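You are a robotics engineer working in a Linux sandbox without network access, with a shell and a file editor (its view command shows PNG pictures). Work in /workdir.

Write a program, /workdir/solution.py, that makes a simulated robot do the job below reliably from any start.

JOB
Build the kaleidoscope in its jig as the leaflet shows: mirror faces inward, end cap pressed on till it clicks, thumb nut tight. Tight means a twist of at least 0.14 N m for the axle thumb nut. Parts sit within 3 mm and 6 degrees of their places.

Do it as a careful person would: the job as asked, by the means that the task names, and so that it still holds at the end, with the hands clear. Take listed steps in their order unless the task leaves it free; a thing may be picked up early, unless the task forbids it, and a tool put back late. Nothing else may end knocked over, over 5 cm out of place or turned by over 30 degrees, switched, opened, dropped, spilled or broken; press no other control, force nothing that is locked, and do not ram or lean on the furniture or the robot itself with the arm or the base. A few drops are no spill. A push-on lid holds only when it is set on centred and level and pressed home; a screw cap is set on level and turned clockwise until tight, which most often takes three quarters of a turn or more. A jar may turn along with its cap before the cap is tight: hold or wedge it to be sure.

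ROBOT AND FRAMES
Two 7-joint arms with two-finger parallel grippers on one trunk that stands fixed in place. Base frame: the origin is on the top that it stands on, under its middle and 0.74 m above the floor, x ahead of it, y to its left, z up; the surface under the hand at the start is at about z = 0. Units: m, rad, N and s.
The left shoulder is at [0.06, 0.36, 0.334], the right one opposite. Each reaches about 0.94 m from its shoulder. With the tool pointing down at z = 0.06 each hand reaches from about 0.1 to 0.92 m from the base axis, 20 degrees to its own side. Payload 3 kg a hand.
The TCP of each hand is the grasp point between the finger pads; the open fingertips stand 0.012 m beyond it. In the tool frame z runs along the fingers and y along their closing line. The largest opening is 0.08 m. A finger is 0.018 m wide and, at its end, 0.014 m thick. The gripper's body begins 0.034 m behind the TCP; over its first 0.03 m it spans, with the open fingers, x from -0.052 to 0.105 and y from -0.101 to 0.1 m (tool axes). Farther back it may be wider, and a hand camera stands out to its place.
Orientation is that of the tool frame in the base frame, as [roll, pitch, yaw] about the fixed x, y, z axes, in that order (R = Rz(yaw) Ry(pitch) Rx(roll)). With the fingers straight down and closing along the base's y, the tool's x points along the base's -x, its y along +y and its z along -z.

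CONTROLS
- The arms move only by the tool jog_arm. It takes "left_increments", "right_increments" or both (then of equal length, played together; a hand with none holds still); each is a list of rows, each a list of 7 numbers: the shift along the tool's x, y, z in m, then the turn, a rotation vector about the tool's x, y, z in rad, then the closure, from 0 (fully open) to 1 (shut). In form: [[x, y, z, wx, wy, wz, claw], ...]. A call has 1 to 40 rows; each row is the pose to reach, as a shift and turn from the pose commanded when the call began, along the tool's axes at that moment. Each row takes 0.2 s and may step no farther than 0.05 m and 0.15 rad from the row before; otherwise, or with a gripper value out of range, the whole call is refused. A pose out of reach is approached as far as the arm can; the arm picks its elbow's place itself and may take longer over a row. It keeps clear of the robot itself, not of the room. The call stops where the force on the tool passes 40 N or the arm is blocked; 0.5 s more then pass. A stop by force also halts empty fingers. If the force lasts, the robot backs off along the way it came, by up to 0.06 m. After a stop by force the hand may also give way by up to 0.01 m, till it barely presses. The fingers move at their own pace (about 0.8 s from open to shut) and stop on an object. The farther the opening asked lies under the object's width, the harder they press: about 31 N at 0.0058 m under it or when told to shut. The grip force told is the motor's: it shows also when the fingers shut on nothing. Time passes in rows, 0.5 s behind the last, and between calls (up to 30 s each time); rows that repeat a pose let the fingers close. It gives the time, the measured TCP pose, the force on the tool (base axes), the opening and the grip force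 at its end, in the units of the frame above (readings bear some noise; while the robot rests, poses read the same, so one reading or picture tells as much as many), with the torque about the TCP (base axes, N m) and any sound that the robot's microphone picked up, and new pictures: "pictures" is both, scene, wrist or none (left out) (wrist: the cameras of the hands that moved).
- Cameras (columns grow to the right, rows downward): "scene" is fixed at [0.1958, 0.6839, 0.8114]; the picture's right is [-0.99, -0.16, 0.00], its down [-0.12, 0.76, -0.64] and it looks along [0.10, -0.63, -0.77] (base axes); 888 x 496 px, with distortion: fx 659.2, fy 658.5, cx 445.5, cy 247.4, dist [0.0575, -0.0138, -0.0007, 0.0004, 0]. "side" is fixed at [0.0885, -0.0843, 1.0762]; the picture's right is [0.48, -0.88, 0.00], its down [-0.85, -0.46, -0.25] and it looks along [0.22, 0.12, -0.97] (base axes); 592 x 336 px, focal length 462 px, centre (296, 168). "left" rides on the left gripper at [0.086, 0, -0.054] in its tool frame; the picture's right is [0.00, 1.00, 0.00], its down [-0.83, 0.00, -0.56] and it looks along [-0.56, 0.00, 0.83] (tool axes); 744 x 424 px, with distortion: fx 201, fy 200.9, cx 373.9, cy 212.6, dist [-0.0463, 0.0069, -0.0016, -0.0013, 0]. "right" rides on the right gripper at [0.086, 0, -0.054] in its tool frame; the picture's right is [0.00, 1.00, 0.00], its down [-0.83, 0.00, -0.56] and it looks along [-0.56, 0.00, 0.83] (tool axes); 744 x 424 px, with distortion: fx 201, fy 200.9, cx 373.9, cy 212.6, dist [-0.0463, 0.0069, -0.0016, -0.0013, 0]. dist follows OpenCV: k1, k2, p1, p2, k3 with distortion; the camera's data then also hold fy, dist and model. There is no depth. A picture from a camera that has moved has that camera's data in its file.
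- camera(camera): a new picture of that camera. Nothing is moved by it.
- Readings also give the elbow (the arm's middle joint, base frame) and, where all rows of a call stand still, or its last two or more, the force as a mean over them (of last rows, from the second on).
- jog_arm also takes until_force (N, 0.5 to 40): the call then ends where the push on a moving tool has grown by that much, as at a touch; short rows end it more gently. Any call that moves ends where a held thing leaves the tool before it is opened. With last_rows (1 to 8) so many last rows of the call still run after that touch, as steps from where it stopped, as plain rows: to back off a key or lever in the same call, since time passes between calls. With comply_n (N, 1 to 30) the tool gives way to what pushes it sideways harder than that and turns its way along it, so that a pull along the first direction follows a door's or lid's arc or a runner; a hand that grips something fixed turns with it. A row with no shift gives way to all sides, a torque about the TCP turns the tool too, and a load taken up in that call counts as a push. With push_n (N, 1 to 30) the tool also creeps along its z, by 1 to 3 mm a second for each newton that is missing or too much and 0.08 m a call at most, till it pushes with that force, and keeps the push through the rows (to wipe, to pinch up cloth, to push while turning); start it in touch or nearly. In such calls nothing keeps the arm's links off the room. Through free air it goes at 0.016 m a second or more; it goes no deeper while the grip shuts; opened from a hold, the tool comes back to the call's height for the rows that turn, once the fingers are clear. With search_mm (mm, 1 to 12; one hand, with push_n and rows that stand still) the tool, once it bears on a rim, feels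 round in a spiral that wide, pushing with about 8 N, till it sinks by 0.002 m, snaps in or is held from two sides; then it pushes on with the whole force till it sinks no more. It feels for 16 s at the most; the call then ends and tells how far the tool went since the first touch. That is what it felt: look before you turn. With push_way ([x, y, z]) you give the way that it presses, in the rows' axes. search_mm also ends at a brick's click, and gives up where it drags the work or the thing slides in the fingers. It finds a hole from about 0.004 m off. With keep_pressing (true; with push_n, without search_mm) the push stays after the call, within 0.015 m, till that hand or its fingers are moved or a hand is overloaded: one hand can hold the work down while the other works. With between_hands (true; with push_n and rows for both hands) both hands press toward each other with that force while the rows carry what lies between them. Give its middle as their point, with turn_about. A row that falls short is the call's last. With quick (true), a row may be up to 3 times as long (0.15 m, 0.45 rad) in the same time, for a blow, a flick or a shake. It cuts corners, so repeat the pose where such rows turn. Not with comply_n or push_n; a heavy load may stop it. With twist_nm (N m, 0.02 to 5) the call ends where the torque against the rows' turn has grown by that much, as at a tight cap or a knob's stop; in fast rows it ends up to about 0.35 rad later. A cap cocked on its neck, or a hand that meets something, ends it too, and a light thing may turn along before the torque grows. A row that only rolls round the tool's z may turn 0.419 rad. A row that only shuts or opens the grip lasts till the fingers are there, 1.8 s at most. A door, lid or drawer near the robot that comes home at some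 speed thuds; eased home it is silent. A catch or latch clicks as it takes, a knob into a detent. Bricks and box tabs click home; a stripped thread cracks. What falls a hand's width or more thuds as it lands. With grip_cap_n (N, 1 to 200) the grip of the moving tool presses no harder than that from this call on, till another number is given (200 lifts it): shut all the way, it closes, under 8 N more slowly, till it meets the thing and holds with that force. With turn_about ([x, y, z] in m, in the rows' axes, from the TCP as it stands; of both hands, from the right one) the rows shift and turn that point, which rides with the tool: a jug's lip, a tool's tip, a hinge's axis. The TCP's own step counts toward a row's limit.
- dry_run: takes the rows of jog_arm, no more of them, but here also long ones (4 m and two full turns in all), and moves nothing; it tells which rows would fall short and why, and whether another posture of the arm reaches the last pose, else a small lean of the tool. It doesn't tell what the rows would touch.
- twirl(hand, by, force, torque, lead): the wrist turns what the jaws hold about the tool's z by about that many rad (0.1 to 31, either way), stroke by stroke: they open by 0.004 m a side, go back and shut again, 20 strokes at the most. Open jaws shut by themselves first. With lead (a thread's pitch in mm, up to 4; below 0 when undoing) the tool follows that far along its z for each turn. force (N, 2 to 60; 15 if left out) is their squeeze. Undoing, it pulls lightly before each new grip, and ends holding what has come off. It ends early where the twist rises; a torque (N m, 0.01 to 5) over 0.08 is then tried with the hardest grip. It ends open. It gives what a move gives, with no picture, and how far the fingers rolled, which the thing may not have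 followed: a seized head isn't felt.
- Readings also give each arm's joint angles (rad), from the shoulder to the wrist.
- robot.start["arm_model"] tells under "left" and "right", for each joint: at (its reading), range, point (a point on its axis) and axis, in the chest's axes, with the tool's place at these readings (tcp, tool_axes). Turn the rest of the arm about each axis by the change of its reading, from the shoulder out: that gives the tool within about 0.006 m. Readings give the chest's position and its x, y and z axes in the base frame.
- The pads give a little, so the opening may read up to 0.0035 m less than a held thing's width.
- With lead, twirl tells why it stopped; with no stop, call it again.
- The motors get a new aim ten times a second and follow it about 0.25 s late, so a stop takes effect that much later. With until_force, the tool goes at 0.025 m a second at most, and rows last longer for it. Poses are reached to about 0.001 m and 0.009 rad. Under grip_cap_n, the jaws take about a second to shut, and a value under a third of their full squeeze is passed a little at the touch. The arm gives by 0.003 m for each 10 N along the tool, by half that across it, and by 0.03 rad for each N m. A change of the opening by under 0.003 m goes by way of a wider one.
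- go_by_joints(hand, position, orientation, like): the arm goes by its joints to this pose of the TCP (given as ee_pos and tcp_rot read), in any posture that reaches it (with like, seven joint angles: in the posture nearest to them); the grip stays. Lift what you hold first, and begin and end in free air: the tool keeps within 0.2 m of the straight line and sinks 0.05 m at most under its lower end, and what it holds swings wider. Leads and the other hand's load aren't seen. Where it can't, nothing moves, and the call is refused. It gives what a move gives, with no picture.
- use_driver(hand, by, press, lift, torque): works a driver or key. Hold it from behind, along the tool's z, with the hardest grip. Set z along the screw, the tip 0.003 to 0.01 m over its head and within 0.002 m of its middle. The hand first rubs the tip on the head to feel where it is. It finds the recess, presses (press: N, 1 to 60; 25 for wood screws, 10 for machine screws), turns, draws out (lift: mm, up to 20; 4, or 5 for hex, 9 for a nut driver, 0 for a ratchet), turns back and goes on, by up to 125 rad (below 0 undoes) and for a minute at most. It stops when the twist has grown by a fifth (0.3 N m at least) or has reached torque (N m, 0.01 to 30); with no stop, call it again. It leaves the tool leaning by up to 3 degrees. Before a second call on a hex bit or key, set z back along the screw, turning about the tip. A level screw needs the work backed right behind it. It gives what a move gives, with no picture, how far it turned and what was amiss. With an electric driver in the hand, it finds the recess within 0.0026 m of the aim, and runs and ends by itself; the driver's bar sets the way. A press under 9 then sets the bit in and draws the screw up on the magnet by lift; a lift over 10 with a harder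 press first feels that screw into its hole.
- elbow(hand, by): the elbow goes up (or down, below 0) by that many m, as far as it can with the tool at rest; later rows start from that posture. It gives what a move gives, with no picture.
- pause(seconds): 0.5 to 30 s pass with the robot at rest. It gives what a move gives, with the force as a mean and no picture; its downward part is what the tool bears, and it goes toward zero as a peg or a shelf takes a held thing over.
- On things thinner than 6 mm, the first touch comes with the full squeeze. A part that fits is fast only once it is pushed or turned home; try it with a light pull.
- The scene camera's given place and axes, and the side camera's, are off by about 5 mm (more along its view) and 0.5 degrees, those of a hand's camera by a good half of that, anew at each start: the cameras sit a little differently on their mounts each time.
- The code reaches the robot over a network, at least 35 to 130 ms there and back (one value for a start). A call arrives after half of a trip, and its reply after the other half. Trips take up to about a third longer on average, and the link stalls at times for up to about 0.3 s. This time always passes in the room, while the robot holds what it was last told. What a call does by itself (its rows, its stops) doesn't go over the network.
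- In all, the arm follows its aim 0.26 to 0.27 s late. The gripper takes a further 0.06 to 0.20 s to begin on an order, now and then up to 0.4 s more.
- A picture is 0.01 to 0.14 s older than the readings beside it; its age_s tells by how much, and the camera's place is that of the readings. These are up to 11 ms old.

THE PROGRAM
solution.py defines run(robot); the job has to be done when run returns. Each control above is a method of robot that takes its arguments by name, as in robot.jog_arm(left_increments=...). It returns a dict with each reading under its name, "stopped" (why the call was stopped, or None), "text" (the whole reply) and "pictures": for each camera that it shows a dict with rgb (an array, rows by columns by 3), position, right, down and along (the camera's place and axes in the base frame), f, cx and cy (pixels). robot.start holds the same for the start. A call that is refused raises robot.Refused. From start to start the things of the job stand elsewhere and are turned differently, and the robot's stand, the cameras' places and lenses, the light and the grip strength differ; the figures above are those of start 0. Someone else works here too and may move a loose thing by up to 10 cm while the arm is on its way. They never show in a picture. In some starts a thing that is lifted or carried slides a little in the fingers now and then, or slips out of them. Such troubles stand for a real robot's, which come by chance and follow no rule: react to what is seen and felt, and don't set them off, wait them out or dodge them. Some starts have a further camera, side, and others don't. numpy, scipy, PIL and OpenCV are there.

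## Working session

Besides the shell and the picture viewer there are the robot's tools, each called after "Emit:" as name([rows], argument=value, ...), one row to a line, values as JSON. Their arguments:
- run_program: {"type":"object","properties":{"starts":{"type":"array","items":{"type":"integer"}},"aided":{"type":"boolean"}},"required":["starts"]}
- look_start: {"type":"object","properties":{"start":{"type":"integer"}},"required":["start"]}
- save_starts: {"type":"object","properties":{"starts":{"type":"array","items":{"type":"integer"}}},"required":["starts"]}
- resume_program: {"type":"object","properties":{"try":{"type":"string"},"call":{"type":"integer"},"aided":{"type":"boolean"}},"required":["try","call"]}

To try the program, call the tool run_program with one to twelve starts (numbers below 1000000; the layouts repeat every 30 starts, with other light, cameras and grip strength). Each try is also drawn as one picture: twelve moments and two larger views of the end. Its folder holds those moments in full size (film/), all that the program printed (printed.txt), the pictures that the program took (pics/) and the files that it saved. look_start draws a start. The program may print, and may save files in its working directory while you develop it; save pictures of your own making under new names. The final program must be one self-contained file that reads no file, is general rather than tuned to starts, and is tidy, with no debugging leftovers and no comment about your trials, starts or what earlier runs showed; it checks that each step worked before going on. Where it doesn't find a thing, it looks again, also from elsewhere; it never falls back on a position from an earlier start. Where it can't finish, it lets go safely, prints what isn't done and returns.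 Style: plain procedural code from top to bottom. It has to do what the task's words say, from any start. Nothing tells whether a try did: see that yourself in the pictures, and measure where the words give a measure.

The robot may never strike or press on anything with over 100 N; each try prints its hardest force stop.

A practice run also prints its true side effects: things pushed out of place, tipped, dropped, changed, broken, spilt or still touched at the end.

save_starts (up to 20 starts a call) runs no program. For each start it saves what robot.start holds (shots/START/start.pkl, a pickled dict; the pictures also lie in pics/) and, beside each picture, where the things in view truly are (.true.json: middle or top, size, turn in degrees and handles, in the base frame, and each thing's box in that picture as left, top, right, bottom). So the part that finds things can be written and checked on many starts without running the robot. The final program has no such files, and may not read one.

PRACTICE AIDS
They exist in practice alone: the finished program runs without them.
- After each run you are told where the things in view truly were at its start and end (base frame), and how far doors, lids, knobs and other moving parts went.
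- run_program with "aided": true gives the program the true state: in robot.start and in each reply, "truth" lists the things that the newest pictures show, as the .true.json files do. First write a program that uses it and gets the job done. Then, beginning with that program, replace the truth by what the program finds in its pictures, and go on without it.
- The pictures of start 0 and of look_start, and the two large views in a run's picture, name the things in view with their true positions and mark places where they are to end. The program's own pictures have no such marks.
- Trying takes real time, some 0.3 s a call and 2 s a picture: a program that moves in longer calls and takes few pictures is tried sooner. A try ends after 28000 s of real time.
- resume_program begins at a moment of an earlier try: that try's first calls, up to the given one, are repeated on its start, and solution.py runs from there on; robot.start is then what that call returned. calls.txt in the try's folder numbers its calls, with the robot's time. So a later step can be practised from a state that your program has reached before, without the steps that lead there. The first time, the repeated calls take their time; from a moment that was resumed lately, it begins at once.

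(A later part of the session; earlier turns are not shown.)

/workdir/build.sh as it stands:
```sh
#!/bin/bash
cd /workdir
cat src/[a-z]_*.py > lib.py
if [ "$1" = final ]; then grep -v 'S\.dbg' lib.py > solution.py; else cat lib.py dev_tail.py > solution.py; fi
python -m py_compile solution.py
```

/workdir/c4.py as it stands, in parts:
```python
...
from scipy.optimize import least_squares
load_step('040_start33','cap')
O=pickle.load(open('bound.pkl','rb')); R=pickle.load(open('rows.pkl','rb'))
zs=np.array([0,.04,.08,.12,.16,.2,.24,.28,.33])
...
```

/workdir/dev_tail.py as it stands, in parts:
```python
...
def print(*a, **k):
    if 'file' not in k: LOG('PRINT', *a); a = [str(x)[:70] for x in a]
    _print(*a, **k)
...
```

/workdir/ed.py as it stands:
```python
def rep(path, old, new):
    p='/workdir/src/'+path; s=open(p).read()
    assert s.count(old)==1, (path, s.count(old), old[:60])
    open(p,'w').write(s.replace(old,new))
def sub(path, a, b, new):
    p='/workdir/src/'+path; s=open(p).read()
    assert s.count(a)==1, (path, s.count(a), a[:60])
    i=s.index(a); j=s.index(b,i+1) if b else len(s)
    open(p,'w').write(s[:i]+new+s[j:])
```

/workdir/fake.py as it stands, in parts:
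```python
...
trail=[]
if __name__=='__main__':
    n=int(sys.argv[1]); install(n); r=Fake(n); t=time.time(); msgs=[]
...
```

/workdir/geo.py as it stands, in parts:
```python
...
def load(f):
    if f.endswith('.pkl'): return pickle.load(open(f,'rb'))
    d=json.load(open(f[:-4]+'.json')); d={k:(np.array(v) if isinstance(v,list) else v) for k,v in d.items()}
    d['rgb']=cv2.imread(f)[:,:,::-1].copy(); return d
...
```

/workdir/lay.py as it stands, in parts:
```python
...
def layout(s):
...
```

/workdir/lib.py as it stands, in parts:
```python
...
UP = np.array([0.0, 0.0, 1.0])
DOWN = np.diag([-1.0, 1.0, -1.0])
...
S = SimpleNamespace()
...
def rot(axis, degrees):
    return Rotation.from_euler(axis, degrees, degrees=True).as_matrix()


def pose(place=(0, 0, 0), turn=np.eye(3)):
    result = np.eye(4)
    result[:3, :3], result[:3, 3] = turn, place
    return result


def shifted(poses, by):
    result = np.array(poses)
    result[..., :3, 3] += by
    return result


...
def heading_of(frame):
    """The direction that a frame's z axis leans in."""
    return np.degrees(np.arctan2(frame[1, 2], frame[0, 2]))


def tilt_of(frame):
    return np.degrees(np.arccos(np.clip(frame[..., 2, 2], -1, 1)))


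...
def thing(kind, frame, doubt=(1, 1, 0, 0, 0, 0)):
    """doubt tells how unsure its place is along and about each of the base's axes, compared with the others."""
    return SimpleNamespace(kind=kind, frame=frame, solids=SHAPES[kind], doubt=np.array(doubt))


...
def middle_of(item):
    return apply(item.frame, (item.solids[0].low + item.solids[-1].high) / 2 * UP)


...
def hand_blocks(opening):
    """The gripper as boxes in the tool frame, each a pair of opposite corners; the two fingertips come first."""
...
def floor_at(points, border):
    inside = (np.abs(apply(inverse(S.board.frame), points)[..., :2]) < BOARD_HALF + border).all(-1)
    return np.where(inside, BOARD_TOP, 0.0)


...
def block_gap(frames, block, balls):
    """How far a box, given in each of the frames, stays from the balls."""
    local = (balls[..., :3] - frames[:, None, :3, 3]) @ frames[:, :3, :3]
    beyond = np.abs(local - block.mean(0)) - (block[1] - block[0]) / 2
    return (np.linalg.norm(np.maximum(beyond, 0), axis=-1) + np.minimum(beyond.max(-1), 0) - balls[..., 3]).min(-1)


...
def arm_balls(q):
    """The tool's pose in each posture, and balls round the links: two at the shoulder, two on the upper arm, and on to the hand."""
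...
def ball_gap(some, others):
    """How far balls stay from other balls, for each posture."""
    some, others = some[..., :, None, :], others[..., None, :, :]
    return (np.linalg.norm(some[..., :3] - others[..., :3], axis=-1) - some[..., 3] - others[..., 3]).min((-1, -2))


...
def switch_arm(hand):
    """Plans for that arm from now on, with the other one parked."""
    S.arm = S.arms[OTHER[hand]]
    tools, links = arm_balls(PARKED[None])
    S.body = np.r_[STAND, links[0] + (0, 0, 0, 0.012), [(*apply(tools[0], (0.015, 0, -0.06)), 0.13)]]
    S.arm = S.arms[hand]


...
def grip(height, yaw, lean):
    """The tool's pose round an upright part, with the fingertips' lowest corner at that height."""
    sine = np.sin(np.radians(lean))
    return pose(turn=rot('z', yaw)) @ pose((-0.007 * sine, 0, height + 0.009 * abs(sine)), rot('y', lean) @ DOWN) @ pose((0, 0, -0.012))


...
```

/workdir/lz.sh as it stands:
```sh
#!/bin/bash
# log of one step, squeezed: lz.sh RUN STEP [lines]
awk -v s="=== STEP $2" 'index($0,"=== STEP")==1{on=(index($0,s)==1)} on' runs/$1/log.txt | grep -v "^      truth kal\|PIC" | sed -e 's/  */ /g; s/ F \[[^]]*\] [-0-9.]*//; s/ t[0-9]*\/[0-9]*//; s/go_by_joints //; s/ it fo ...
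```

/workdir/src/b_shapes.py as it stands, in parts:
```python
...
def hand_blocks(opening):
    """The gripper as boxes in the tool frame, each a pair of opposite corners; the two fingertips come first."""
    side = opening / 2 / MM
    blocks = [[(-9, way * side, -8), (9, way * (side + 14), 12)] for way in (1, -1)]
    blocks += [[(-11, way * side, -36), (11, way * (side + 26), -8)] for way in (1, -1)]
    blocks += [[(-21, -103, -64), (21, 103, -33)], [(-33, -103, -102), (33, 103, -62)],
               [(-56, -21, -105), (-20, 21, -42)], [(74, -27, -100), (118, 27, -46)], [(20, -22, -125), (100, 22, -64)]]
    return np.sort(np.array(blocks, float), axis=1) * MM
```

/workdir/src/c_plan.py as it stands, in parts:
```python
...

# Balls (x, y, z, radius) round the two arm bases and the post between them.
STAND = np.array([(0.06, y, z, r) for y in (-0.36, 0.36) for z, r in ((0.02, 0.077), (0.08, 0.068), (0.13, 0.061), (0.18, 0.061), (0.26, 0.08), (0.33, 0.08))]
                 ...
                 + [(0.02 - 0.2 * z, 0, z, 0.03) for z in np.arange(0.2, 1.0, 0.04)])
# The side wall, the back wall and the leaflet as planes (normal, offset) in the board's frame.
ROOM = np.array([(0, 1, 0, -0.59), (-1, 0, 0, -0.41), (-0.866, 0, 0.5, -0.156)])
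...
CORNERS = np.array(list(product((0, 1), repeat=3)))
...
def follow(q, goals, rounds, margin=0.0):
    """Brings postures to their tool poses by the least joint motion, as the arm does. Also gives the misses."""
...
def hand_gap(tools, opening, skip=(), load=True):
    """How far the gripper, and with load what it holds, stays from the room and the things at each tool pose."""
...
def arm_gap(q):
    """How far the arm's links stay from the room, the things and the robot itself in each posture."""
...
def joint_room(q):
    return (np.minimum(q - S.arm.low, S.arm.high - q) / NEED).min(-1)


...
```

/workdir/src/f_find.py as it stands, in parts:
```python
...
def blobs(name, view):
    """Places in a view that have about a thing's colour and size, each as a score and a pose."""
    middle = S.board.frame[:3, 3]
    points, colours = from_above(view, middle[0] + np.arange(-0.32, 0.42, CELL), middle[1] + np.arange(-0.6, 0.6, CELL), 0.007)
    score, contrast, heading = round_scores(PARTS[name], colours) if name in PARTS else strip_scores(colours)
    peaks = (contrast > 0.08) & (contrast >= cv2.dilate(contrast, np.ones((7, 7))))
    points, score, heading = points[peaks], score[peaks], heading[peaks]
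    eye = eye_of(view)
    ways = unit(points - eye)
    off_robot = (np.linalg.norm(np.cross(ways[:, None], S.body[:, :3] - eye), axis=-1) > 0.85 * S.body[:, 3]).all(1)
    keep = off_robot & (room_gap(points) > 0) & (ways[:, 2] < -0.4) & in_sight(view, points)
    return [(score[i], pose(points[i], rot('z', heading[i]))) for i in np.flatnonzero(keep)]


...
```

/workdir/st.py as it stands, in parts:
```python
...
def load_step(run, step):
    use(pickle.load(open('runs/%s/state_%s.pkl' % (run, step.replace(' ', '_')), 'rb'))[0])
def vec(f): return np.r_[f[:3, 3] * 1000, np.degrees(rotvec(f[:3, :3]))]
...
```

```bash
cd /workdir && cat > c5.py <<'EOF'
from st import *
from scipy.optimize import least_squares
load_step('040_start33','cap')
O=pickle.load(open('bound.pkl','rb')); R=pickle.load(open('rows.pkl','rb'))
E=[];L=[];K=[];W=[]
for hand in ('right','left'):
    switch_arm(hand)
    o=[x for x in O if x[0]==hand and x[3]<.003]
    t,l=arm_balls(np.array([x[2] for x in o])); e=np.array([x[1] for x in o]); l[...,:3]+=(e-t)[:,None,:3,3]
    E+=list(e); L+=list(l); K+=[hand[0]]*len(o)
    r=[x for x in R if x[1]==hand[0].upper() and np.linalg.norm(x[2][:2]-(60,-360))<230]
    t,l=arm_balls(np.array([x[3] for x in r])); d=np.array([x[2] for x in r])/1000-t[:,:3,3]; l[...,:3]+=d[:,None]
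    E+=list(shifted(t,d)); L+=list(l); K+=['B' if x[5] else 'in' for x in r]
E,L,K=np.array(E),np.array(L),np.array(K); print(Counter(K.tolist()))
HB=hand_blocks(.024)
def gaps(balls,grow):
    g=[ball_gap(L[:,i:i+1],balls) for i in range(7,14)]+[block_gap(E,b,balls) for b in HB]
    return np.array(g).T-grow
def rep(balls,grow):
    g=gaps(balls,grow); m=g.min(1)*1000
    for k in ('r','l','B','in'): print(' ',k,np.percentile(m[K==k],[0,1,5,25,50,75,90,95,99,100]),np.bincount(g[K==k].argmin(1),minlength=16))
if __name__=='__main__':
  for n,free in ((1,0),(2,0),(3,0),(1,1),(2,1),(3,1)):
    def un(p): return p[:4*n].reshape(n,4),np.r_[np.full(7,p[4*n]),p[4*n+1],p[4*n+1],0,0,p[4*n+2:]]*free
    def res(p):
        m=gaps(*un(p)).min(1)*1000
        return np.r_[np.where(K=='in',np.minimum(m,0),m*np.where(K=='B',3,1)),p[4*n:]*100]
    p0=np.r_[np.array([(.06,-.36,.07,.09),(.06,-.36,.13,.09),(.06,-.36,.2,.07)])[:n].ravel(),np.zeros(7)]
    r=least_squares(res,p0,loss='soft_l1',f_scale=2); b,g=un(r.x); print(n,free,'cost %.0f'%r.cost,b*1000,g*1000); rep(b,g)
EOF
python c5.py
```

```text
Counter({'l': 417, 'in': 320, 'r': 240, 'B': 22})
1 0 cost 10544 [[  61.46 -354.18   98.18   96.68]] [0. 0. 0. 0. 0. 0. 0. 0. 0. 0. 0. 0. 0. 0. 0. 0.]
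  r [-20.48 -19.77 -16.1   -4.92   0.67   8.68  17.92  29.85  91.57 149.66] [ 0  0  0  0  0  0  0 17 12  0  0 73 66 15 57  0]
  l [-18.98 -17.48 -14.83  -6.18  -0.4    4.16  11.87  19.7   35.15 166.21] [  0   0   0   0   0   0   0  14  25   0   0 100 116  85  77   0]
  B [-3.8  -3.41 -1.91  0.14  3.08  5.48  9.01  9.17  9.72  9.87] [ 0  0  0  0  0  0  0  0  0  0  0  9  1 12  0  0]
  in [-12.15 -11.23  -3.8    8.68  39.78  85.27 120.06 150.1  201.63 301.18] [  0   0   0   0   0   0   0  66  10   0   0 107  20  96  21   0]
2 0 cost 8587 [[  65.85 -352.98   64.73   91.31]
 [  71.33 -349.6   146.98   82.72]] [0. 0. 0. 0. 0. 0. 0. 0. 0. 0. 0. 0. 0. 0. 0. 0.]
  r [-19.04 -15.07 -12.25  -4.08   0.67   5.06  18.12  23.72  94.85 143.53] [  0   0   0   0   0   0   0  24  14   0   0 108  29   6  59   0]
  l [-28.83 -17.86 -13.25  -4.89  -0.35   3.06   7.83  14.17  24.75 160.49] [  0   0   5   0   0   0   0  17  19   0   0 128  85  79  84   0]
  B [-9.31 -8.2  -4.02  0.28  2.08  3.4   4.01  6.21  8.73  9.37] [ 0  0  0  0  0  0  0  0  0  0  0  5  5 12  0  0]
  in [-10.85  -9.54  -0.83   6.9   32.88  64.42  92.92 124.74 169.92 266.69] [  0   0   5   0   0   0   0  38   3   0   0  64  66 118  26   0]
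3 0 cost 8529 [[  65.84 -352.93   66.02   91.25]
 [  71.33 -349.56  144.69   82.56]
 [  82.88 -350.28  238.38   49.8 ]] [0. 0. 0. 0. 0. 0. 0. 0. 0. 0. 0. 0. 0. 0. 0. 0.]
  r [-17.84 -14.68 -12.94  -4.16   0.56   4.98  17.63  23.98  94.85 144.07] [  0   0   4   0   0   0   0  23  14   0   0 108  27   6  58   0]
  l [-27.55 -17.7  -13.04  -4.98  -0.38   2.97   7.18  13.51  24.91 161.17] [  0   0   9   0   0   0   0  17  20   0   0 126  83  77  85   0]
  B [-8.83 -7.77 -3.75  0.42  2.35  3.56  3.88  6.36  8.47  8.99] [ 0  0  0  0  0  0  0  0  0  0  0  5  5 12  0  0]
  in [-10.93  -9.35  -0.69   7.09  31.43  51.87  77.35  90.37 130.04 215.16] [  0   0  10   0   0   0   0  11   1   0   0  50  81 140  27   0]
1 1 cost 6865 [[  61.09 -354.56   96.82   96.43]] [ -0.    -0.    -0.    -0.    -0.    -0.    -0.    19.3   19.3    0.     0.     3.63  -8.31   0.92 -11.92  -0.47]
  r [-23.03 -12.82 -10.03  -2.89   0.38   5.26  10.32  14.82  89.78 147.2 ] [  0   0   0   0   0   0   0  37  28   0   0 124   8   6  36   1]
  l [-19.55 -15.68  -9.33  -3.11  -0.34   2.74   7.61  11.23  18.69 155.11] [  0   0   0   0   0   0   0  35  50   0   0 184  18  65  62   3]
  B [-6.84 -6.4  -4.61 -0.29  2.64  4.05  6.58  9.3  10.07 10.24] [ 0  0  0  0  0  0  0  0  0  0  0 10  0 12  0  0]
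  in [ -6.84  -6.84  -4.73   7.2   39.34  72.9  107.04 132.29 183.91 283.54] [  0   0   0   0   0   0   0  95  22   0   0 110   2  78  13   0]
2 1 cost 5372 [[  63.15 -353.9    79.35   93.34]
 [  68.54 -351.65  129.06   87.19]] [  0.17   0.17   0.17   0.17   0.17   0.17   0.17  15.27  15.27   0.     0.     1.88  -7.12   0.91 -12.48   2.22]
  r [-14.72 -11.66  -6.78  -2.48   0.23   3.37  10.2   14.63  92.2  143.66] [  0   0   0   0   0   0   0  39  28   0   0 124   6   6  34   3]
  l [-16.24 -13.36  -9.51  -2.55  -0.29   1.68   5.03   8.55  15.78 161.75] [  0   0   3   0   0   0   0  26  41   0   0 182  29  70  57   9]
  B [-1.67 -1.66 -1.57  0.06  0.6   1.13  1.76  2.19  2.62  2.72] [ 0  0  0  0  0  0  0  0  0  0  0  9  1 12  0  0]
  in [ -1.81  -1.55  -0.61   4.29  31.94  65.01  94.25 118.36 166.29 264.36] [  0   0   2   0   0   0   0  77  12   0   0 110   9  93  16   1]
3 1 cost 5300 [[  63.07 -353.91   79.32   93.23]
 [  68.58 -351.54  128.73   86.96]
 [  50.06 -416.46  182.88   71.85]] [  0.53   0.53   0.53   0.53   0.53   0.53   0.53  15.28  15.28   0.     0.     2.04  -6.95   1.09 -12.32   2.39]
  r [-14.56 -11.51  -6.79  -2.45   0.2    3.03   9.39  13.34  92.17 143.7 ] [  0   0   2   0   0   0   0  38  27   0   0 124   6   6  34   3]
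  l [-16.05 -13.27  -9.36  -2.57  -0.29   1.7    5.12   8.58  15.95 161.8 ] [  0   0   3   0   0   0   0  26  41   0   0 181  30  70  57   9]
  B [-1.7  -1.69 -1.6   0.11  0.62  1.14  1.82  2.25  2.66  2.76] [ 0  0  0  0  0  0  0  0  0  0  0  9  1 12  0  0]
  in [ -1.84  -1.57  -0.58   4.3   31.49  64.21  90.97 118.74 158.69 254.76] [  0   0   3   0   0   0   0  77   8   0   0 113  11  92  15   1]
```

```bash
cd /workdir && python - <<'EOF'
from ed import *
sub('c_plan.py','# Balls (x, y, z, radius) round','# The side wall','''# Balls (x, y, z, radius) round the two arm bases, with the margin that the robot keeps from them, and round the post between them.
STAND = np.array([(0.064, y, z, r) for y in (-0.354, 0.354) for z, r in ((0.02, 0.081), (0.08, 0.091), (0.13, 0.089), (0.26, 0.075), (0.33, 0.075))]
                 + [(0.06, y, 0.02, 0.08) for y in (-0.31, 0.31)] + [(0.02, 0, 0.04, 0.08), (0.01, 0, 0.12, 0.06)]
                 + [(0.02 - 0.2 * z, 0, z, 0.03) for z in np.arange(0.2, 1.0, 0.04)])
''')
rep('f_find.py','> 0.85 * S.body[:, 3]','> 0.75 * S.body[:, 3]')
EOF
./build.sh; cat > c6.py <<'EOF'
from c5 import *
rep(STAND[:12],np.zeros(16))
EOF
python c6.py; cat q12.py; ./lz.sh 040_start45 nut 50 170
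```

```text
Counter({'l': 417, 'in': 320, 'r': 240, 'B': 22})
  r [-32.64 -23.82 -14.28  -7.58   0.82   4.94  18.12  23.23  71.55 146.77] [ 0  0 10  0  0  0  0 27 20  0  0 90 38  7 48  0]
  l [-44.12 -37.94 -24.43 -10.23  -2.29   3.21   7.8   13.36  27.41 132.37] [  0   1  21   0   0   0   0  17  35   0   0 149  59  59  76   0]
  B [-4.49 -4.05 -2.3   2.55  4.07  5.16  5.87  6.31  6.99  7.17] [ 0  0  0  0  0  0  0  0  0  0  0  5  5 12  0  0]
  in [ -8.83  -7.29  -2.39   5.05  23.86  37.96  54.75  68.74  81.17 135.97] [  0   0  65   0   1   0   0   2   0   0   0  31  74 125  22   0]
import pickle,time,sys
from lay import *
np.set_printoptions(precision=2, suppress=True, linewidth=220)
st=pickle.load(open('shots/0/start.pkl','rb'))
S.arms={h:read_arm(st,h) for h in ('left','right')}; S.seated=[]; S.failures=Counter()
for s in map(int,sys.argv[1:]):
    B,parts=setup(s); out=''; t=time.time()
    for name in ('cap','red wheel','spacer','green wheel','nut'):
        if name not in S.things: out+=' %s unseen |'%name; continue
        out+=' '+name[:3]+('/%d'%tilt_of(S.things[name].frame) if tilt_of(S.things[name].frame)>2 else '')
        for hand in ('right','left'):
            switch_arm(hand); S.q=HOME; S.width=.04
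            e=effort(name); out+=' %s%.1f'%(hand[0],e)
            if e<1.5: break
        out+=' |'; del S.things[name]
    print(s,B[:2].round(2),out,round(time.time()-t),flush=True)
=== STEP nut after call 387
> pick nut
 effort nut left inf
 effort nut right 11.69
> park
 388 go_L [ 366.8 171.9 1042.8] [ 0.55 -0.39 0. 1.09 0. 1.1 -0.8 ] w26.9 
 389 jogR [ 366. -172.2 1042.6] [ 0.53 -0.4 0.01 1.1 0.01 1.1 -0.81] w80.0 
 390 go_R [347.7 -9.5 873.4] [ 0.56 -0.4 0.29 1.39 -0.2 1.25 -0.29] w80.0 
 391 go_R [385.9 -83.7 642.6] [ 0.37 -0.45 0.34 1.77 -0.17 1.59 -0.64] w80.0 
 392 go_R [ 564.6 -121.1 471.7] [-0.02 -0.26 0.32 2.13 0.7 0.94 -0.42] w80.0 
 393 go_R [ 577.7 -451.5 252.4] [-0.34 -0.07 0.22 2.48 1.56 0.28 -0.2 ] w80.0 
 394 go_R [ 164.6 -531.2 92. ] [-0.81 0.13 0.28 2.84 2.44 -0.38 0.01] w80.0 
 - REFUSED right [ 135. -456.97 81.05] [-0.81 0.23 0.33 2.86 2.71 -0.43 0.13]
 - REFUSED right [ 154.51 -507.16 86.28] [-0.81 0.16 0.3 2.85 2.53 -0.4 0.05]
 395 jogR [ 155.6 -508.2 86.7] [-0.81 0.17 0.29 2.85 2.52 -0.4 0.05] w80.0 u8 
 - REFUSED right [ 144.37 -482.2 82.74] [-0.81 0.2 0.32 2.86 2.62 -0.41 0.09]
 396 jogR [ 155.6 -508.3 86.6] [-0.81 0.17 0.29 2.85 2.52 -0.4 0.05] w80.0 u8 {'right hand out of reach, approached as far as the arm can': "row 1 (row 1: the arm would m
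PRINT nut: the arm fell short in a straight move
> get_clear
 397 jogR [ 155.6 -508.3 86.7] [-0.81 0.17 0.29 2.85 2.52 -0.4 0.05] w80.0 
> pick nut
 effort nut right 13.39
 effort nut left inf
 398 jogR [ 155.6 -508.3 86.7] [-0.81 0.17 0.29 2.85 2.52 -0.4 0.05] w80.0 
 399 go_R [ 353.3 -490. 90.2] [-0.55 0.09 0.4 2.77 2.02 -0.07 0.26] w80.0 
 400 go_R [ 415.4 -559.3 97.2] [-0.3 0.16 0.02 2.79 0.85 -0.16 -0.07] w80.0 
 401 go_R [ 448.2 -509.6 80.4] [-0.15 0.23 -0.27 2.82 -0.26 -0.24 -0.44] w80.0 
 402 go_R [ 341.8 -426.9 51.4] [ 0.09 0.3 -0.69 2.85 -1.55 -0.32 -0.68] w80.0 
 - REFUSED right [ 135. -456.97 81.04] [ 0.34 0.39 -1.08 2.86 -2.76 -0.42 -0.96]
 403 go_R [ 276.9 -419.8 50.7] [ 0.17 0.33 -0.82 2.85 -1.96 -0.35 -0.77] w80.0 
 404 go_R [ 205.4 -429.1 60.5] [ 0.27 0.36 -0.96 2.85 -2.36 -0.39 -0.86] w80.0 
 - REFUSED right [ 135. -456.97 81.04] [ 0.34 0.39 -1.08 2.86 -2.76 -0.42 -0.96]
 405 go_R [ 181.1 -436.1 65.7] [ 0.29 0.38 -1. 2.85 -2.48 -0.41 -0.91] w80.0 
 - REFUSED right [ 157.75 -445.76 72.79] [ 0.32 0.38 -1.04 2.86 -2.62 -0.41 -0.93]
 406 jogR [ 173.1 -440. 68.5] [ 0.3 0.38 -1.03 2.86 -2.52 -0.41 -0.92] w80.0 u8 {'right hand out of reach, approached as far as the arm can': "row 2 (row 2: the arm would
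PRINT nut: the arm fell short in a straight move
> get_clear
 407 jogR [ 173.2 -439.9 68.5] [ 0.3 0.38 -1.03 2.86 -2.52 -0.41 -0.92] w80.0 
> pick nut
 effort nut right 12.70
 effort nut left inf
 408 jogR [ 173.2 -439.9 68.5] [ 0.3 0.38 -1.03 2.86 -2.52 -0.41 -0.92] w80.0 
 409 go_R [ 361.7 -436.7 54.7] [-0.05 0.31 -0.58 2.83 -1.45 -0.36 -0.66] w80.0 
 410 go_R [ 457.2 -538.5 89.9] [-0.31 0.26 -0.22 2.79 -0.4 -0.34 -0.37] w80.0 
 411 go_R [ 418.9 -618.6 114.1] [-0.66 0.19 0.22 2.77 0.67 -0.29 -0.1 ] w80.0 
 412 go_R [ 339.8 -579.9 109.1] [-0.98 0.14 0.64 2.72 1.81 -0.25 0.1 ] w80.0 
 413 go_R [ 304.9 -567.9 89.2] [-1.01 0.2 0.65 2.71 1.97 -0.3 0.14] w80.0 
 414 go_R [ 165.7 -531.1 86.3] [-1.29 0.21 0.82 2.89 2.17 -0.45 0.36] w80.0 
 - REFUSED right [ 134.99 -456.98 81.04] [-1.35 0.32 0.94 2.92 2.41 -0.5 0.52]
 415 go_R [ 155.3 -506.6 82.1] [-1.28 0.24 0.83 2.89 2.26 -0.46 0.41] w80.0 
```

```bash
cd /workdir && python - <<'EOF'
from ed import *
rep('c_plan.py','(0.02, 0.081), (0.08, 0.091), (0.13, 0.089)','(0.02, 0.081), (0.08, 0.094), (0.13, 0.092)')
EOF
./build.sh; cat > c7.py <<'EOF'
from st import *
from lay import *
from c5 import HB
load_step('040_start45','nut'); switch_arm('right'); print(S.arm.low,S.arm.high)
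balls=np.array([[.06315,-.3539,.07935,.09334],[.06854,-.35165,.12906,.08719]]); grow=np.array([15,15,0,0,2,-7,1,-12,2])/1000
rnd=np.random.default_rng(0)
for P in ((.141,-.435,.012),(.191,-.334,.005),(.165,-.335,.005)):
    N=6000; lean=rnd.uniform(0,85,N); az=rnd.uniform(0,360,N); roll=rnd.uniform(0,360,N)
    T=np.array([pose(P,rot('z',a)@rot('y',-l)@DOWN@rot('z',r))@pose((0,0,-.009)) for l,a,r in zip(lean,az,roll)])
    HBo=hand_blocks(.034)
    g=np.min([block_gap(T,b,balls)-gr for b,gr in zip(HBo,grow)],0)
    fl=np.min([(b[CORNERS,np.arange(3)]@T[:,:3,:3].transpose(0,2,1)+T[:,None,:3,3])[...,2].min(1)+(.004 if i<2 else 0) for i,b in enumerate(HBo)],0)
    k=np.flatnonzero((g>0)&(fl>0)); print(P,len(k))
    res=[]
    for i in k[:400]:
        seeds=rnd.uniform(S.arm.low,S.arm.high,(40,7)); seeds[:,3]=2.6
        q,miss=follow(seeds,T[i],30,margin=.05); q=q[miss<.001]
        if len(q):
            ag=arm_gap(q); jr=joint_room(q); j=np.argmax(np.minimum(ag*10,jr))
            if ag[j]>0: res.append((min(ag[j]*10,jr[j],g[i]*10),g[i]*1000,hand_gap(T[i:i+1],.034,('nut',))[0]*1000,lean[i],az[i],roll[i],np.degrees(np.arcsin(T[i][2,1])),ag[j]*1000,jr[j],*q[j]))
    res.sort(reverse=True); print(len(res)); print(np.array(res[:12]))
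EOF
python c7.py
```

```text
Counter({'l': 417, 'in': 320, 'r': 240, 'B': 22})
[-2.86 -1.73 -2.86  0.1  -2.86 -0.58 -3.65] [2.86 1.73 2.86 3.04 2.86 3.12 2.08]
(0.141, -0.435, 0.012) 0
0
[]
(0.191, -0.334, 0.005) 7
7
[[  0.04   3.88 -12.78  24.46 191.83  10.73   4.42  40.79   0.12   0.69   0.65  -0.64   2.71  -2.36  -0.46  -0.74]
 [  0.04   3.63 -12.95  24.38 207.02  11.61   4.77  40.87   0.17  -2.38  -0.63   2.58   2.68  -2.56  -0.4   -0.64]
 [  0.03   2.84 -12.53  24.63 185.25   9.35   3.88  29.52   0.13  -0.34   0.65   0.63   2.69   2.41  -0.45   1.08]
 [  0.03   2.83 -12.64  26.27 206.94 351.58  -3.71  38.96   0.05   0.63   0.63  -0.37   2.62  -2.81  -0.41  -0.68]
 [  0.02   2.38 -12.31  22.87 204.19  10.03   3.88  40.09   0.05   0.56   0.58  -0.34   2.66  -2.81  -0.35  -0.35]
 [  0.01   1.45 -10.55  21.88 184.35   2.07   0.77  31.56   0.17  -0.36   0.62   0.68   2.75   2.31  -0.4    1.1 ]
 [  0.01   1.02 -10.61  20.8  186.1  356.82  -1.13  31.7    0.11  -2.37  -0.65   2.34   2.82  -2.05  -0.47  -1.29]]
(0.165, -0.335, 0.005) 0
0
[]
```

```bash
cd /workdir && cat > c8.py <<'EOF'
from st import *
from lay import *
load_step('040_start45','nut'); switch_arm('right')
B,parts=layout(15); nut=thing('nut',parts['nut']); print(B,middle_of(nut),heading_of(nut.frame),tilt_of(nut.frame), vec(S.things['nut'].frame),heading_of(S.things['nut'].frame),tilt_of(S.things['nut'].frame))
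balls=np.array([[.06315,-.3539,.07935,.09334],[.06854,-.35165,.12906,.08719]]); grow=np.array([15,15,0,0,2,-7,1,-12,2])/1000
rnd=np.random.default_rng(0); P=middle_of(nut)
C=np.array(list(product((-30,-25,-20,0,20,30,38,45,50),range(0,360,10),(0,.012,-.012,.024,-.024),(.004,.01,.014))))
T=np.array([pose((*P[:2],h))@grip(0,y,l)@pose((0,o,0)) for l,y,o,h in C])
ok=np.zeros(len(C)); 
for o in (0,.012,.024):
    k=np.abs(C[:,2])==o; HBo=hand_blocks(.032+2*o)
    g=np.min([np.minimum(block_gap(T[k],b,balls),block_gap(shifted(T[k],.03*UP),b,balls))-gr for b,gr in zip(HBo,grow)],0)
    def fl(b): 
        c=b[CORNERS,np.arange(3)]@T[k][:,:3,:3].transpose(0,2,1)+T[k][:,None,:3,3]; return (c[...,2]-floor_at(c,.002)).min(1)
    f=np.min([fl(b)+(.005 if i==7 else 0) for i,b in enumerate(HBo)],0)
    ok[k]=np.minimum(g,f+.002)
print((ok>.002).sum())
res=[]
for i in np.flatnonzero(ok>.002):
    seeds=rnd.uniform(S.arm.low,S.arm.high,(60,7)); seeds[:,3]=2.6
    q,miss=follow(seeds,T[i],30,margin=.03); q=q[miss<.001]
    ag=jr=np.array([-1]); j=0
    if len(q): ag=arm_gap(q); jr=joint_room(q); j=np.argmax(np.minimum(ag*10,jr))
    res.append((ok[i]*1000,*C[i]*(1,1,1000,1000),ag[j]*1000,jr[j],*(q[j] if len(q) else np.zeros(7))))
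res.sort(reverse=True); print(np.array(res[:50]))
EOF
python c8.py
```

```text
[ 0.32 -0.13  0.  ] [ 0.14 -0.43  0.01] 0.0 89.99999999999999 [ 130.86 -439.55   12.2   -23.28   87.8    23.28] 29.696616649411304 89.99999999999999
0
[]
```

```bash
cd /workdir && cat >> c8.py <<'EOF'
C=np.array(list(product((-30,-25,-20,30,38,45,50,55,60),range(0,360,5),(0,.012,-.012,.024,-.024),(.004,.01,.014,.018))))
T=np.array([pose((*P[:2],h))@grip(0,y,l)@pose((0,o,0)) for l,y,o,h in C]); G=np.zeros((len(C),18))
for o in (0,.012,.024):
    k=np.abs(C[:,2])==o; HBo=hand_blocks(.032+2*o)
    def fl(b): 
        c=b[CORNERS,np.arange(3)]@T[k][:,:3,:3].transpose(0,2,1)+T[k][:,None,:3,3]; return (c[...,2]-floor_at(c,.002)).min(1)
    G[k]=np.array([block_gap(T[k],b,balls)-gr for b,gr in zip(HBo,grow)]+[fl(b)+(.005 if i==7 else 0) for i,b in enumerate(HBo)]).T
for i in np.argsort(-G.min(1))[:25]:
    seeds=rnd.uniform(S.arm.low,S.arm.high,(60,7)); seeds[:,3]=2.6
    q,miss=follow(seeds,T[i],30,margin=.03); q=q[miss<.001]; s=''
    if len(q): ag=arm_gap(q); jr=joint_room(q); j=np.argmax(np.minimum(ag*10,jr)); s=(round(ag[j]*1000),round(jr[j],2),q[j])
    print(C[i]*(1,1,1000,1000),(G[i]*1000).round().astype(int),*s)
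EOF
python c8.py
```

```text
[ 0.32 -0.13  0.  ] [ 0.14 -0.43  0.01] 0.0 89.99999999999999 [ 130.86 -439.55   12.2   -23.28   87.8    23.28] 29.696616649411304 89.99999999999999
0
[]
[ 55. 300. -24.  18.] [  9   7  33  31  33  60  70  11  21   6  18  16  28  22  29  10 124  73] 17 0.35 [-1.84  0.4   0.64  2.9  -0.37  0.94  0.31]
[ 55. 305. -24.  18.] [  7  12  31  36  35  62  72  13  22   6  18  16  28  22  29  10 124  73] 17 0.27 [-2.59 -0.91  2.12  2.82  0.94  1.35 -0.74]
[ 60. 305. -24.  18.] [  7  12  33  37  39  67  73  24  32   6  18  14  26  18  22   4 124  69] 7 0.42 [ 0.72  1.31 -1.04  2.73  1.08  1.73 -0.92]
[ 60. 300. -24.  18.] [  9   7  34  32  37  65  72  23  31   6  18  14  26  18  22   4 124  69] 7 0.36 [-2.5  -1.26  2.1   2.73  1.08  1.71 -0.88]
[ 50. 320. -24.  18.] [  3  27  26  48  33  57  71   2  13   6  18  17  29  26  35   5 124  77] 26 0.48 [-2.19 -1.19  2.06  2.84  1.13  1.51 -0.95]
[ 50. 310.  24.  18.] [ 24   4  46  27  33  57  71   2  12   6  18  17  29  26  35   5 112  77] 26 0.28 [ 0.2   0.36 -0.72  2.92  0.57  0.93 -0.3 ]
[ 50. 310.   0.  18.] [  6   4  29  27  33  57  71   2  12   6  18  17  29  26  35   5 112  77] 26 0.31 [ 0.44  0.53 -0.93  2.91  0.73  1.02 -0.5 ]
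[ 50. 310. -12.  18.] [  6   8  29  31  33  57  71   2  12   6  18  17  29  26  35   5 124  77] 26 0.35 [ 0.55  0.66 -1.    2.9   0.84  1.11 -0.62]
[ 50. 310.  12.  18.] [ 13   4  36  27  33  57  71   2  12   6  18  17  29  26  35   5 112  77] 26 0.32 [-2.54 -0.62  2.15  2.89  0.85  1.12 -0.55]
[ 50. 310. -24.  18.] [  6  17  29  39  33  57  71   2  12   6  18  17  29  26  35   5 124  77] 26 0.44 [ 0.75  1.   -1.08  2.86  1.06  1.38 -0.83]
[ 50. 305.  24.  18.] [ 29   2  51  25  32  56  71   2  13   6  18  17  29  26  35   5 112  77] 26 0.37 [ 1.04  1.36 -1.13  2.82  1.29  1.85 -0.81]
[ 50. 315. -24.  18.] [  4  22  28  44  33  57  71   2  12   6  18  17  29  26  35   5 124  77] 26 0.28 [ 0.33  0.49 -0.89  2.93  0.57  0.93 -0.49]
[ 55. 300. -24.  14.] [ 10   8  34  32  34  59  71  10  20   2  14  12  24  18  25   6 120  69] 13 0.43 [ 0.96 -0.58 -2.3   2.87 -0.64  1.05  0.52]
[ 55. 305. -24.  14.] [  9  13  33  37  36  61  73  12  21   2  14  12  24  18  25   6 120  69] 13 0.42 [-1.99  0.51  0.76  2.87 -0.55  1.01  0.42]
[ 55. 295. -24.  14.] [ 12   3  35  27  31  57  68   8  18   2  14  12  24  18  25   6 120  69] 13 0.43 [ 0.68  1.3  -1.07  2.79  1.19  1.75 -0.88]
[ 50. 315. -12.  18.] [  4  11  28  34  33  57  71   2  12   6  18  17  29  26  35   5 124  77] 26 0.38 [-2.45 -0.78  2.1   2.88  0.91  1.19 -0.71]
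[ 50. 315.  24.  18.] [ 20   5  42  28  33  57  71   2  12   6  18  17  29  26  35   5 112  77] 26 0.29 [ 1.19  1.44 -1.12  2.82  1.3   1.89 -0.88]
[ 50. 315.   0.  18.] [  4   5  28  28  33  57  71   2  12   6  18  17  29  26  35   5 112  77] 26 0.28 [-2.02 -1.45  2.04  2.82  1.28  1.85 -0.95]
[ 50. 315.  12.  18.] [ 10   5  33  28  33  57  71   2  12   6  18  17  29  26  35   5 112  77] 26 0.41 [ 0.81  0.81 -1.06  2.87  0.98  1.26 -0.68]
[ 50. 325. -24.  18.] [  2  31  25  53  31  55  71   3  13   6  18  17  29  26  35   5 124  77] 26 0.28 [-1.69  0.36  0.71  2.92 -0.57  0.93  0.3 ]
[ 50. 305. -24.  18.] [  7  12  30  34  32  56  69   2  12   6  18  17  29  26  35  17 124  77] 26 0.45 [-2.39 -1.09  2.05  2.86  1.13  1.49 -0.85]
[ 50. 305.  12.  18.] [ 16   2  39  25  32  56  70   2  12   6  18  17  29  26  35   5 112  77] 26 0.28 [ 1.05  1.45 -1.12  2.82  1.32  1.92 -0.86]
[ 50. 305.   0.  18.] [  7   2  30  25  32  56  69   2  12   6  18  17  29  26  35   5 112  77] 26 0.36 [ 0.53  0.65 -1.01  2.89  0.87  1.14 -0.57]
[ 50. 305. -12.  18.] [  7   5  30  28  32  56  69   2  12   6  18  17  29  26  35   5 124  77] 26 0.28 [ 0.28  0.48 -0.89  2.92  0.67  0.98 -0.45]
[ 55. 295. -24.  18.] [ 10   2  34  26  31  57  67   9  18   6  18  16  28  22  29  10 124  73] 17 0.49 [ 0.56 -0.89 -2.14  2.84 -0.91  1.29  0.77]
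```

```bash
cd /workdir && cat > c9.py <<'EOF'
from c5 import *
def blocks(p):
    a=p
    B=np.array([[(-a[0],-a[1],-64),(a[0],a[1],-a[2])],[(-a[3],-a[4],-102),(a[3],a[4],-a[5])],[(-a[6],-a[7],-105),(-20,a[7],-a[8])],
      [(74,-a[9],-a[10]),(a[11],a[9],-a[12])],[(20,-22,-a[13]),(a[14],22,-64)]])/1000
    return [*HB[:4],*B]
b0=np.array([21,103,33,33,103,62,56,21,42,27,100,118,46,125,100.])
def G(p):
    balls=np.c_[np.full(4,p[0]),np.full(4,p[1]),p[2:6],p[6:10]]/1000
    return np.array([block_gap(E,b,balls) for b in blocks(p[10:])]).T*1000
def res(p):
    m=G(p).min(1); return np.r_[np.where(K=='in',np.minimum(m,0),m*np.where(K=='B',3,1)),(p[10:]-b0)*np.array([.3,3,.3,.3,.3,.3,.3,.3,.3,.3,.3,.3,.3,.3,.3])]
r=least_squares(res,np.r_[64,-354,15,60,100,135,85,93,93,87,b0],loss='soft_l1',f_scale=2); print(r.cost,r.x[:10],'\n',b0,'\n',r.x[10:])
g=G(r.x); m=g.min(1)
for k in ('r','l','B','in'): print(' ',k,np.percentile(m[K==k],[0,1,5,25,50,75,90,95,99,100]),np.bincount(g[K==k].argmin(1),minlength=9))
EOF
python c9.py
```

```text
Counter({'l': 417, 'in': 320, 'r': 240, 'B': 22})
5005.425119168931 [  64.58 -353.83   17.66   76.9   130.01  223.45 -424.11  105.71  104.35   69.44] 
 [ 21. 103.  33.  33. 103.  62.  56.  21.  42.  27. 100. 118.  46. 125. 100.] 
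 [ 11.63  93.42  38.26  19.29  87.41  66.03  45.28  14.02  48.16   9.09 100.    99.89  60.77 125.    68.98]
  r [-12.96 -11.53  -5.89  -1.32  -0.17   2.88  10.99  14.73  94.87 143.97] [ 31  22   3   0 123  11   5  45   0]
  l [-15.45 -12.7   -8.99  -1.7   -0.1    1.22   3.74   7.08  16.65 161.18] [ 23  37   0   1 175  40  73  66   2]
  B [-1.06 -1.01 -0.83 -0.55  0.28  0.99  2.01  2.13  2.19  2.2 ] [ 0  0  0  0  9  1 12  0  0]
  in [ -1.52  -1.    -0.37   3.87  34.82  63.48  85.16 104.25 133.74 218.42] [ 43   2   3   0 115  18 120  19   0]
```

```bash
cd /workdir && python - <<'EOF'
from ed import *
rep('b_shapes.py','''[(-33, -103, -102), (33, 103, -62)],
               [(-56, -21, -105), (-20, 21, -42)], [(74, -27, -100), (118, 27, -46)], [(20, -22, -125), (100, 22, -64)]]''','''[(-30, -99, -102), (30, 99, -62)],
               [(-55, -21, -105), (-20, 21, -42)], [(68, -23, -70), (106, 23, -42)], [(20, -23, -120), (115, 23, -64)]]''')
EOF
./build.sh; cat > c6.py <<'EOF'
from c5 import *
rep(STAND[:12],np.zeros(16))
for r in ((.081,.095,.092),(.083,.096,.09)):
    b=STAND[:12].copy(); b[:3,3]=r; print(r); rep(b,np.zeros(16))
EOF
python c6.py; ./lz.sh 040_start62 nut 70 170
```

```text
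Counter({'l': 417, 'in': 320, 'r': 240, 'B': 22})
  r [-32.64 -23.82 -13.57  -6.47  -0.96   2.92  15.12  20.23  71.55 143.77] [  0   0  10   0   0   0   0  27  20   0   0 117  12   7  47   0]
  l [-44.12 -37.94 -24.43  -7.76  -2.31   1.17   5.81  11.07  24.83 132.37] [  0   1  16   0   0   0   0  17  34   0   0 187  27  63  37  35]
  B [-2.69 -2.31 -0.87  1.27  1.82  3.08  3.32  3.35  4.    4.17] [ 0  0  0  0  0  0  0  0  0  0  0  6  4 12  0  0]
  in [ -6.02  -4.52  -1.11   3.08  23.15  38.2   55.8   68.03  82.12 135.97] [  0   0  65   0   1   0   0   2   0   0   0  46  59 125  16   6]
(0.081, 0.095, 0.092)
  r [-32.64 -23.82 -13.57  -7.04  -1.9    2.33  14.19  20.15  71.55 143.77] [  0   0  10   0   0   0   0  27  20   0   0 117  12   7  47   0]
  l [-44.12 -37.94 -24.43  -7.96  -3.05   0.57   5.24  10.07  24.83 132.37] [  0   1  15   0   0   0   0  17  34   0   0 186  29  63  38  34]
  B [-2.69 -2.31 -0.87  0.43  1.82  3.02  3.32  3.35  4.    4.17] [ 0  0  0  0  0  0  0  0  0  0  0  6  4 12  0  0]
  in [ -7.02  -4.52  -1.52   3.06  23.15  38.2   55.8   68.03  82.12 135.97] [  0   0  65   0   1   0   0   2   0   0   0  46  59 125  16   6]
(0.083, 0.096, 0.09)
  r [-32.64 -23.82 -13.57  -7.08  -2.67   1.98  13.67  21.82  71.55 145.77] [  0   0   9   0   0   0   0  27  20   0   0 115  14   8  47   0]
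  l [-44.12 -37.94 -24.43  -8.02  -3.22   1.03   6.5   11.19  26.83 132.37] [  0   1  16   0   0   0   0  18  34   0   0 185  29  62  42  30]
  B [-0.75 -0.74 -0.69  1.6   3.74  5.02  5.32  5.35  6.    6.17] [ 0  0  0  0  0  0  0  0  0  0  0  7  3 12  0  0]
  in [ -8.02  -3.33  -0.95   5.05  23.42  38.47  55.81  68.56  82.12 135.97] [  0   0  65   0   1   0   0   2   1   0   0  62  43 125  16   5]
=== STEP nut after call 334
> pick nut
 effort nut left 0.57
 335 jogL [392.8 -30.6 240.4] [ 0.69 0.02 0.17 2.31 0. 0.81 -1.61] w37.4 
 336 go_L [ 455.7 -184.6 193.3] [ 0.8 0.53 0.16 1.69 -0.06 0.93 -1.58] w37.4 
 337 go_L [ 469.4 -293.6 85.9] [ 0.94 1.04 0.11 1.09 -0.11 1.02 -1.56] w37.4 
 fit nut 1.00 62 moved [-0.45 0.09 0. 0. 0. 0. ] at [ 469.24 -293.02 12. ] 
 best_pose 0.97 tilt 0
 340 jogL [ 469.1 -292.5 54.1] [ 0.94 1.09 0.11 1.08 -0.12 0.98 -1.55] w37.4 u4 
 fit nut 0.99 78 moved [-0.01 -0.15 0. 0. 0. 0. ] at [ 469.23 -293.18 12. ] 
 343 jogL [ 470.4 -293.2 28.1] [ 0.94 1.15 0.11 1.04 -0.12 0.96 -1.55] w37.4 u4 
 344 jogL [ 470. -293.1 27.9] [ 0.94 1.15 0.11 1.04 -0.12 0.96 -1.55] w24.6 
 345 jogL [ 468.2 -293.5 86.3] [ 0.93 1.03 0.13 1.1 -0.13 1.02 -1.55] w24.6 u10 
> carry_to_seat nut 0.031
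 346 go_L [ 452.3 -185.7 193.6] [ 0.84 0.52 0.12 1.71 -0.06 0.92 -0.96] w24.6 
 347 go_L [392.4 -28.8 241.8] [ 0.75 0.01 0.11 2.31 -0. 0.82 -0.36] w24.6 
> line_up 0.013
 truth axle thumb nut [0.392, -0.029, 0.233] 111.0 0 [0.226, 0.24]
 fit nut 0.97 86 moved [ 0.18 0.09 -0. -0. -0. 0. ] at [392.7 -29.53 225.7 ] 
 350 jogL [392.4 -29.2 223.2] [ 0.75 0.04 0.12 2.32 -0.01 0.78 -0.35] w24.6 u3 
 351 jogL [391.7 -29.2 216.3] [ 0.75 0.05 0.12 2.33 -0.01 0.76 -0.35] w24.6 u2.5 STOP : touch
 352 jogL [392.6 -24.1 210.6] [ 0.74 0.06 0.12 2.34 -0.01 0.74 -0.36] w24.6 {'push_n': 4, 'search_mm': 4} {'the left tool went since the first touch': [0.0009, 0.0047, -0
 353 jogL [392.8 -24.2 210.5] [ 0.74 0.06 0.12 2.34 -0.01 0.74 -0.36] w24.6 u2.5 STOP : touch
 354 jogL [392.8 -24.2 210.5] [ 0.74 0.06 0.12 2.34 -0.01 0.74 -0.36] w38.3 {'heard': 'thud'} 
 355 jogL [393. -30.1 205.6] [ 0.74 0.08 0.13 2.33 -0.02 0.73 -0.35] w38.3 u5 {'heard': 'thud, thud'} 
 356 go_L [393. -30. 205.6] [ 0.74 0.08 0.13 2.33 -0.02 0.73 -0.35] w38.3 
 357 twiL [392.4 -30.5 204.8] [ 0.49 0.09 0.38 2.33 -0.05 0.74 -0.62] w11.3 {'by': 16, 'force': 15, 'torque': 0.2, 'lead': 0.8} {'fingers rolled': 16.005, 'strokes': 7} 
 358 go_L [392.4 -30.4 204.8] [ 0.49 0.09 0.38 2.33 -0.05 0.74 -0.62] w11.3 
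 359 jogL [393.1 -30.2 205.5] [ 0.48 0.09 0.38 2.33 -0.05 0.74 -0.62] w4.2 
 360 jogL [393.1 -30.2 205.5] [ 0.48 0.09 0.38 2.33 -0.05 0.74 -0.64] w4.2 u15 
 361 jogL [393.1 -30.2 205.5] [ 0.48 0.09 0.38 2.33 -0.05 0.74 -0.64] w4.2 
 362 jogL [393.1 -30.2 205.5] [ 0.48 0.09 0.38 2.33 -0.05 0.74 -0.67] w4.2 u15 
 363 jogL [393.1 -30.2 205.5] [ 0.48 0.09 0.38 2.33 -0.05 0.74 -0.67] w4.2 
 364 jogL [392.9 -29.4 205.5] [ 0.48 0.08 0.38 2.33 -0.05 0.73 -0.7 ] w4.2 u15 
 365 jogL [392.9 -29.4 205.5] [ 0.48 0.08 0.38 2.33 -0.05 0.73 -0.7 ] w4.2 
 366 jogL [392.9 -29.3 205.5] [ 0.48 0.08 0.38 2.33 -0.05 0.73 -0.7 ] w38.1 
 367 go_L [392.9 -29.4 205.5] [ 0.48 0.08 0.38 2.33 -0.05 0.73 -0.7 ] w38.1 
 368 twiL [392.7 -30.1 204.7] [ 0.41 0.09 0.46 2.33 -0.06 0.73 -0.98] w11.3 {'by': 16, 'force': 15, 'torque': 0.2, 'lead': 0.8} {'fingers rolled': 16.005, 'strokes': 7} 
 369 go_L [392.6 -29.9 205.7] [ 0.41 0.09 0.46 2.33 -0.06 0.73 -0.98] w11.3 
 370 jogL [392.8 -29.9 205.7] [ 0.41 0.09 0.46 2.33 -0.06 0.73 -0.98] w4.2 
 371 jogL [392.1 -30.2 205.9] [ 0.41 0.08 0.46 2.33 -0.06 0.73 -1. ] w4.2 u15 
 372 jogL [392.1 -30.1 205.9] [ 0.41 0.08 0.46 2.33 -0.06 0.73 -1. ] w4.2 
 373 jogL [392.2 -29.4 206.1] [ 0.4 0.08 0.46 2.34 -0.06 0.73 -1.03] w3.9 u15 
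 374 jogL [392.2 -29.4 206.1] [ 0.4 0.08 0.46 2.34 -0.06 0.73 -1.03] w3.9 
 375 jogL [392.5 -29.5 205.5] [ 0.4 0.08 0.46 2.33 -0.06 0.73 -1.06] w3.9 u15 
 376 jogL [392.5 -29.5 205.5] [ 0.4 0.08 0.46 2.33 -0.06 0.73 -1.06] w3.9 
 377 jogL [392.2 -29.3 205.2] [ 0.4 0.08 0.46 2.34 -0.06 0.73 -1.06] w38.0 
 378 go_L [392.3 -30.4 205.4] [ 0.4 0.09 0.46 2.33 -0.06 0.73 -1.06] w38.0 
 379 twiL [392.6 -30.7 204.6] [ 0.37 0.09 0.5 2.33 -0.07 0.74 -1.36] w11.0 {'by': 16, 'force': 15, 'torque': 0.2, 'lead': 0.8} {'fingers rolled': 16.005, 'strokes': 7} 
 380 go_L [392.4 -29.9 206. ] [ 0.37 0.09 0.5 2.33 -0.07 0.74 -1.36] w11.0 
 381 jogL [392.6 -30.1 205.7] [ 0.37 0.09 0.5 2.33 -0.06 0.73 -1.36] w4.2 
 382 jogL [392.7 -30.3 205.7] [ 0.36 0.09 0.5 2.33 -0.07 0.73 -1.39] w4.0 u15 
 383 jogL [392.7 -30.3 205.7] [ 0.36 0.09 0.5 2.33 -0.07 0.73 -1.39] w4.0 
 384 jogL [392.7 -30.3 205.7] [ 0.36 0.09 0.5 2.33 -0.07 0.73 -1.41] w4.1 u15 
 385 jogL [392.7 -30.3 205.7] [ 0.36 0.09 0.5 2.33 -0.07 0.73 -1.41] w4.1 
 386 jogL [392.7 -30.3 205.7] [ 0.36 0.09 0.5 2.33 -0.07 0.73 -1.44] w4.1 u15 
 387 jogL [392.7 -30.3 205.7] [ 0.36 0.09 0.5 2.33 -0.07 0.73 -1.44] w4.1 
 388 jogL [392.7 -30.3 205.7] [ 0.36 0.09 0.5 2.33 -0.07 0.73 -1.44] w38.0 
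 389 go_L [392.7 -30.3 205.7] [ 0.36 0.09 0.5 2.33 -0.07 0.73 -1.44] w38.0 
 390 twiL [392.5 -30.4 206.5] [-0.05 0.13 0.92 2.32 -0.15 0.75 -1.68] w11.0 {'by': 16, 'force': 15, 'torque': 0.2, 'lead': 0.8} {'fingers rolled': 16.005, 'strokes': 7} 
 391 go_L [392.5 -30.3 205.4] [-0.05 0.13 0.92 2.33 -0.15 0.73 -1.68] w11.0 
 392 jogL [392.6 -30.4 205.5] [-0.05 0.13 0.92 2.33 -0.15 0.74 -1.68] w4.2 
 393 jogL [392.3 -29.8 205.5] [-0.05 0.12 0.92 2.33 -0.15 0.73 -1.7 ] w4.2 u15 
 394 jogL [392.3 -29.8 205.5] [-0.05 0.12 0.92 2.33 -0.15 0.73 -1.7 ] w4.2 
 395 jogL [392.4 -29.9 205.5] [-0.06 0.12 0.92 2.33 -0.15 0.73 -1.73] w4.2 u15 
 396 jogL [392.4 -29.9 205.5] [-0.05 0.12 0.92 2.33 -0.15 0.73 -1.73] w4.2 
 397 jogL [393.1 -29. 205.6] [-0.06 0.12 0.92 2.34 -0.15 0.73 -1.76] w4.2 u15 
 398 jogL [393.1 -29. 205.6] [-0.06 0.12 0.92 2.34 -0.15 0.73 -1.76] w4.2 
 399 jogL [393.1 -29. 205.6] [-0.06 0.12 0.92 2.34 -0.15 0.73 -1.76] w38.2 
 400 go_L [392.2 -30.1 205.6] [-0.06 0.12 0.92 2.33 -0.15 0.73 -1.75] w38.2 
```

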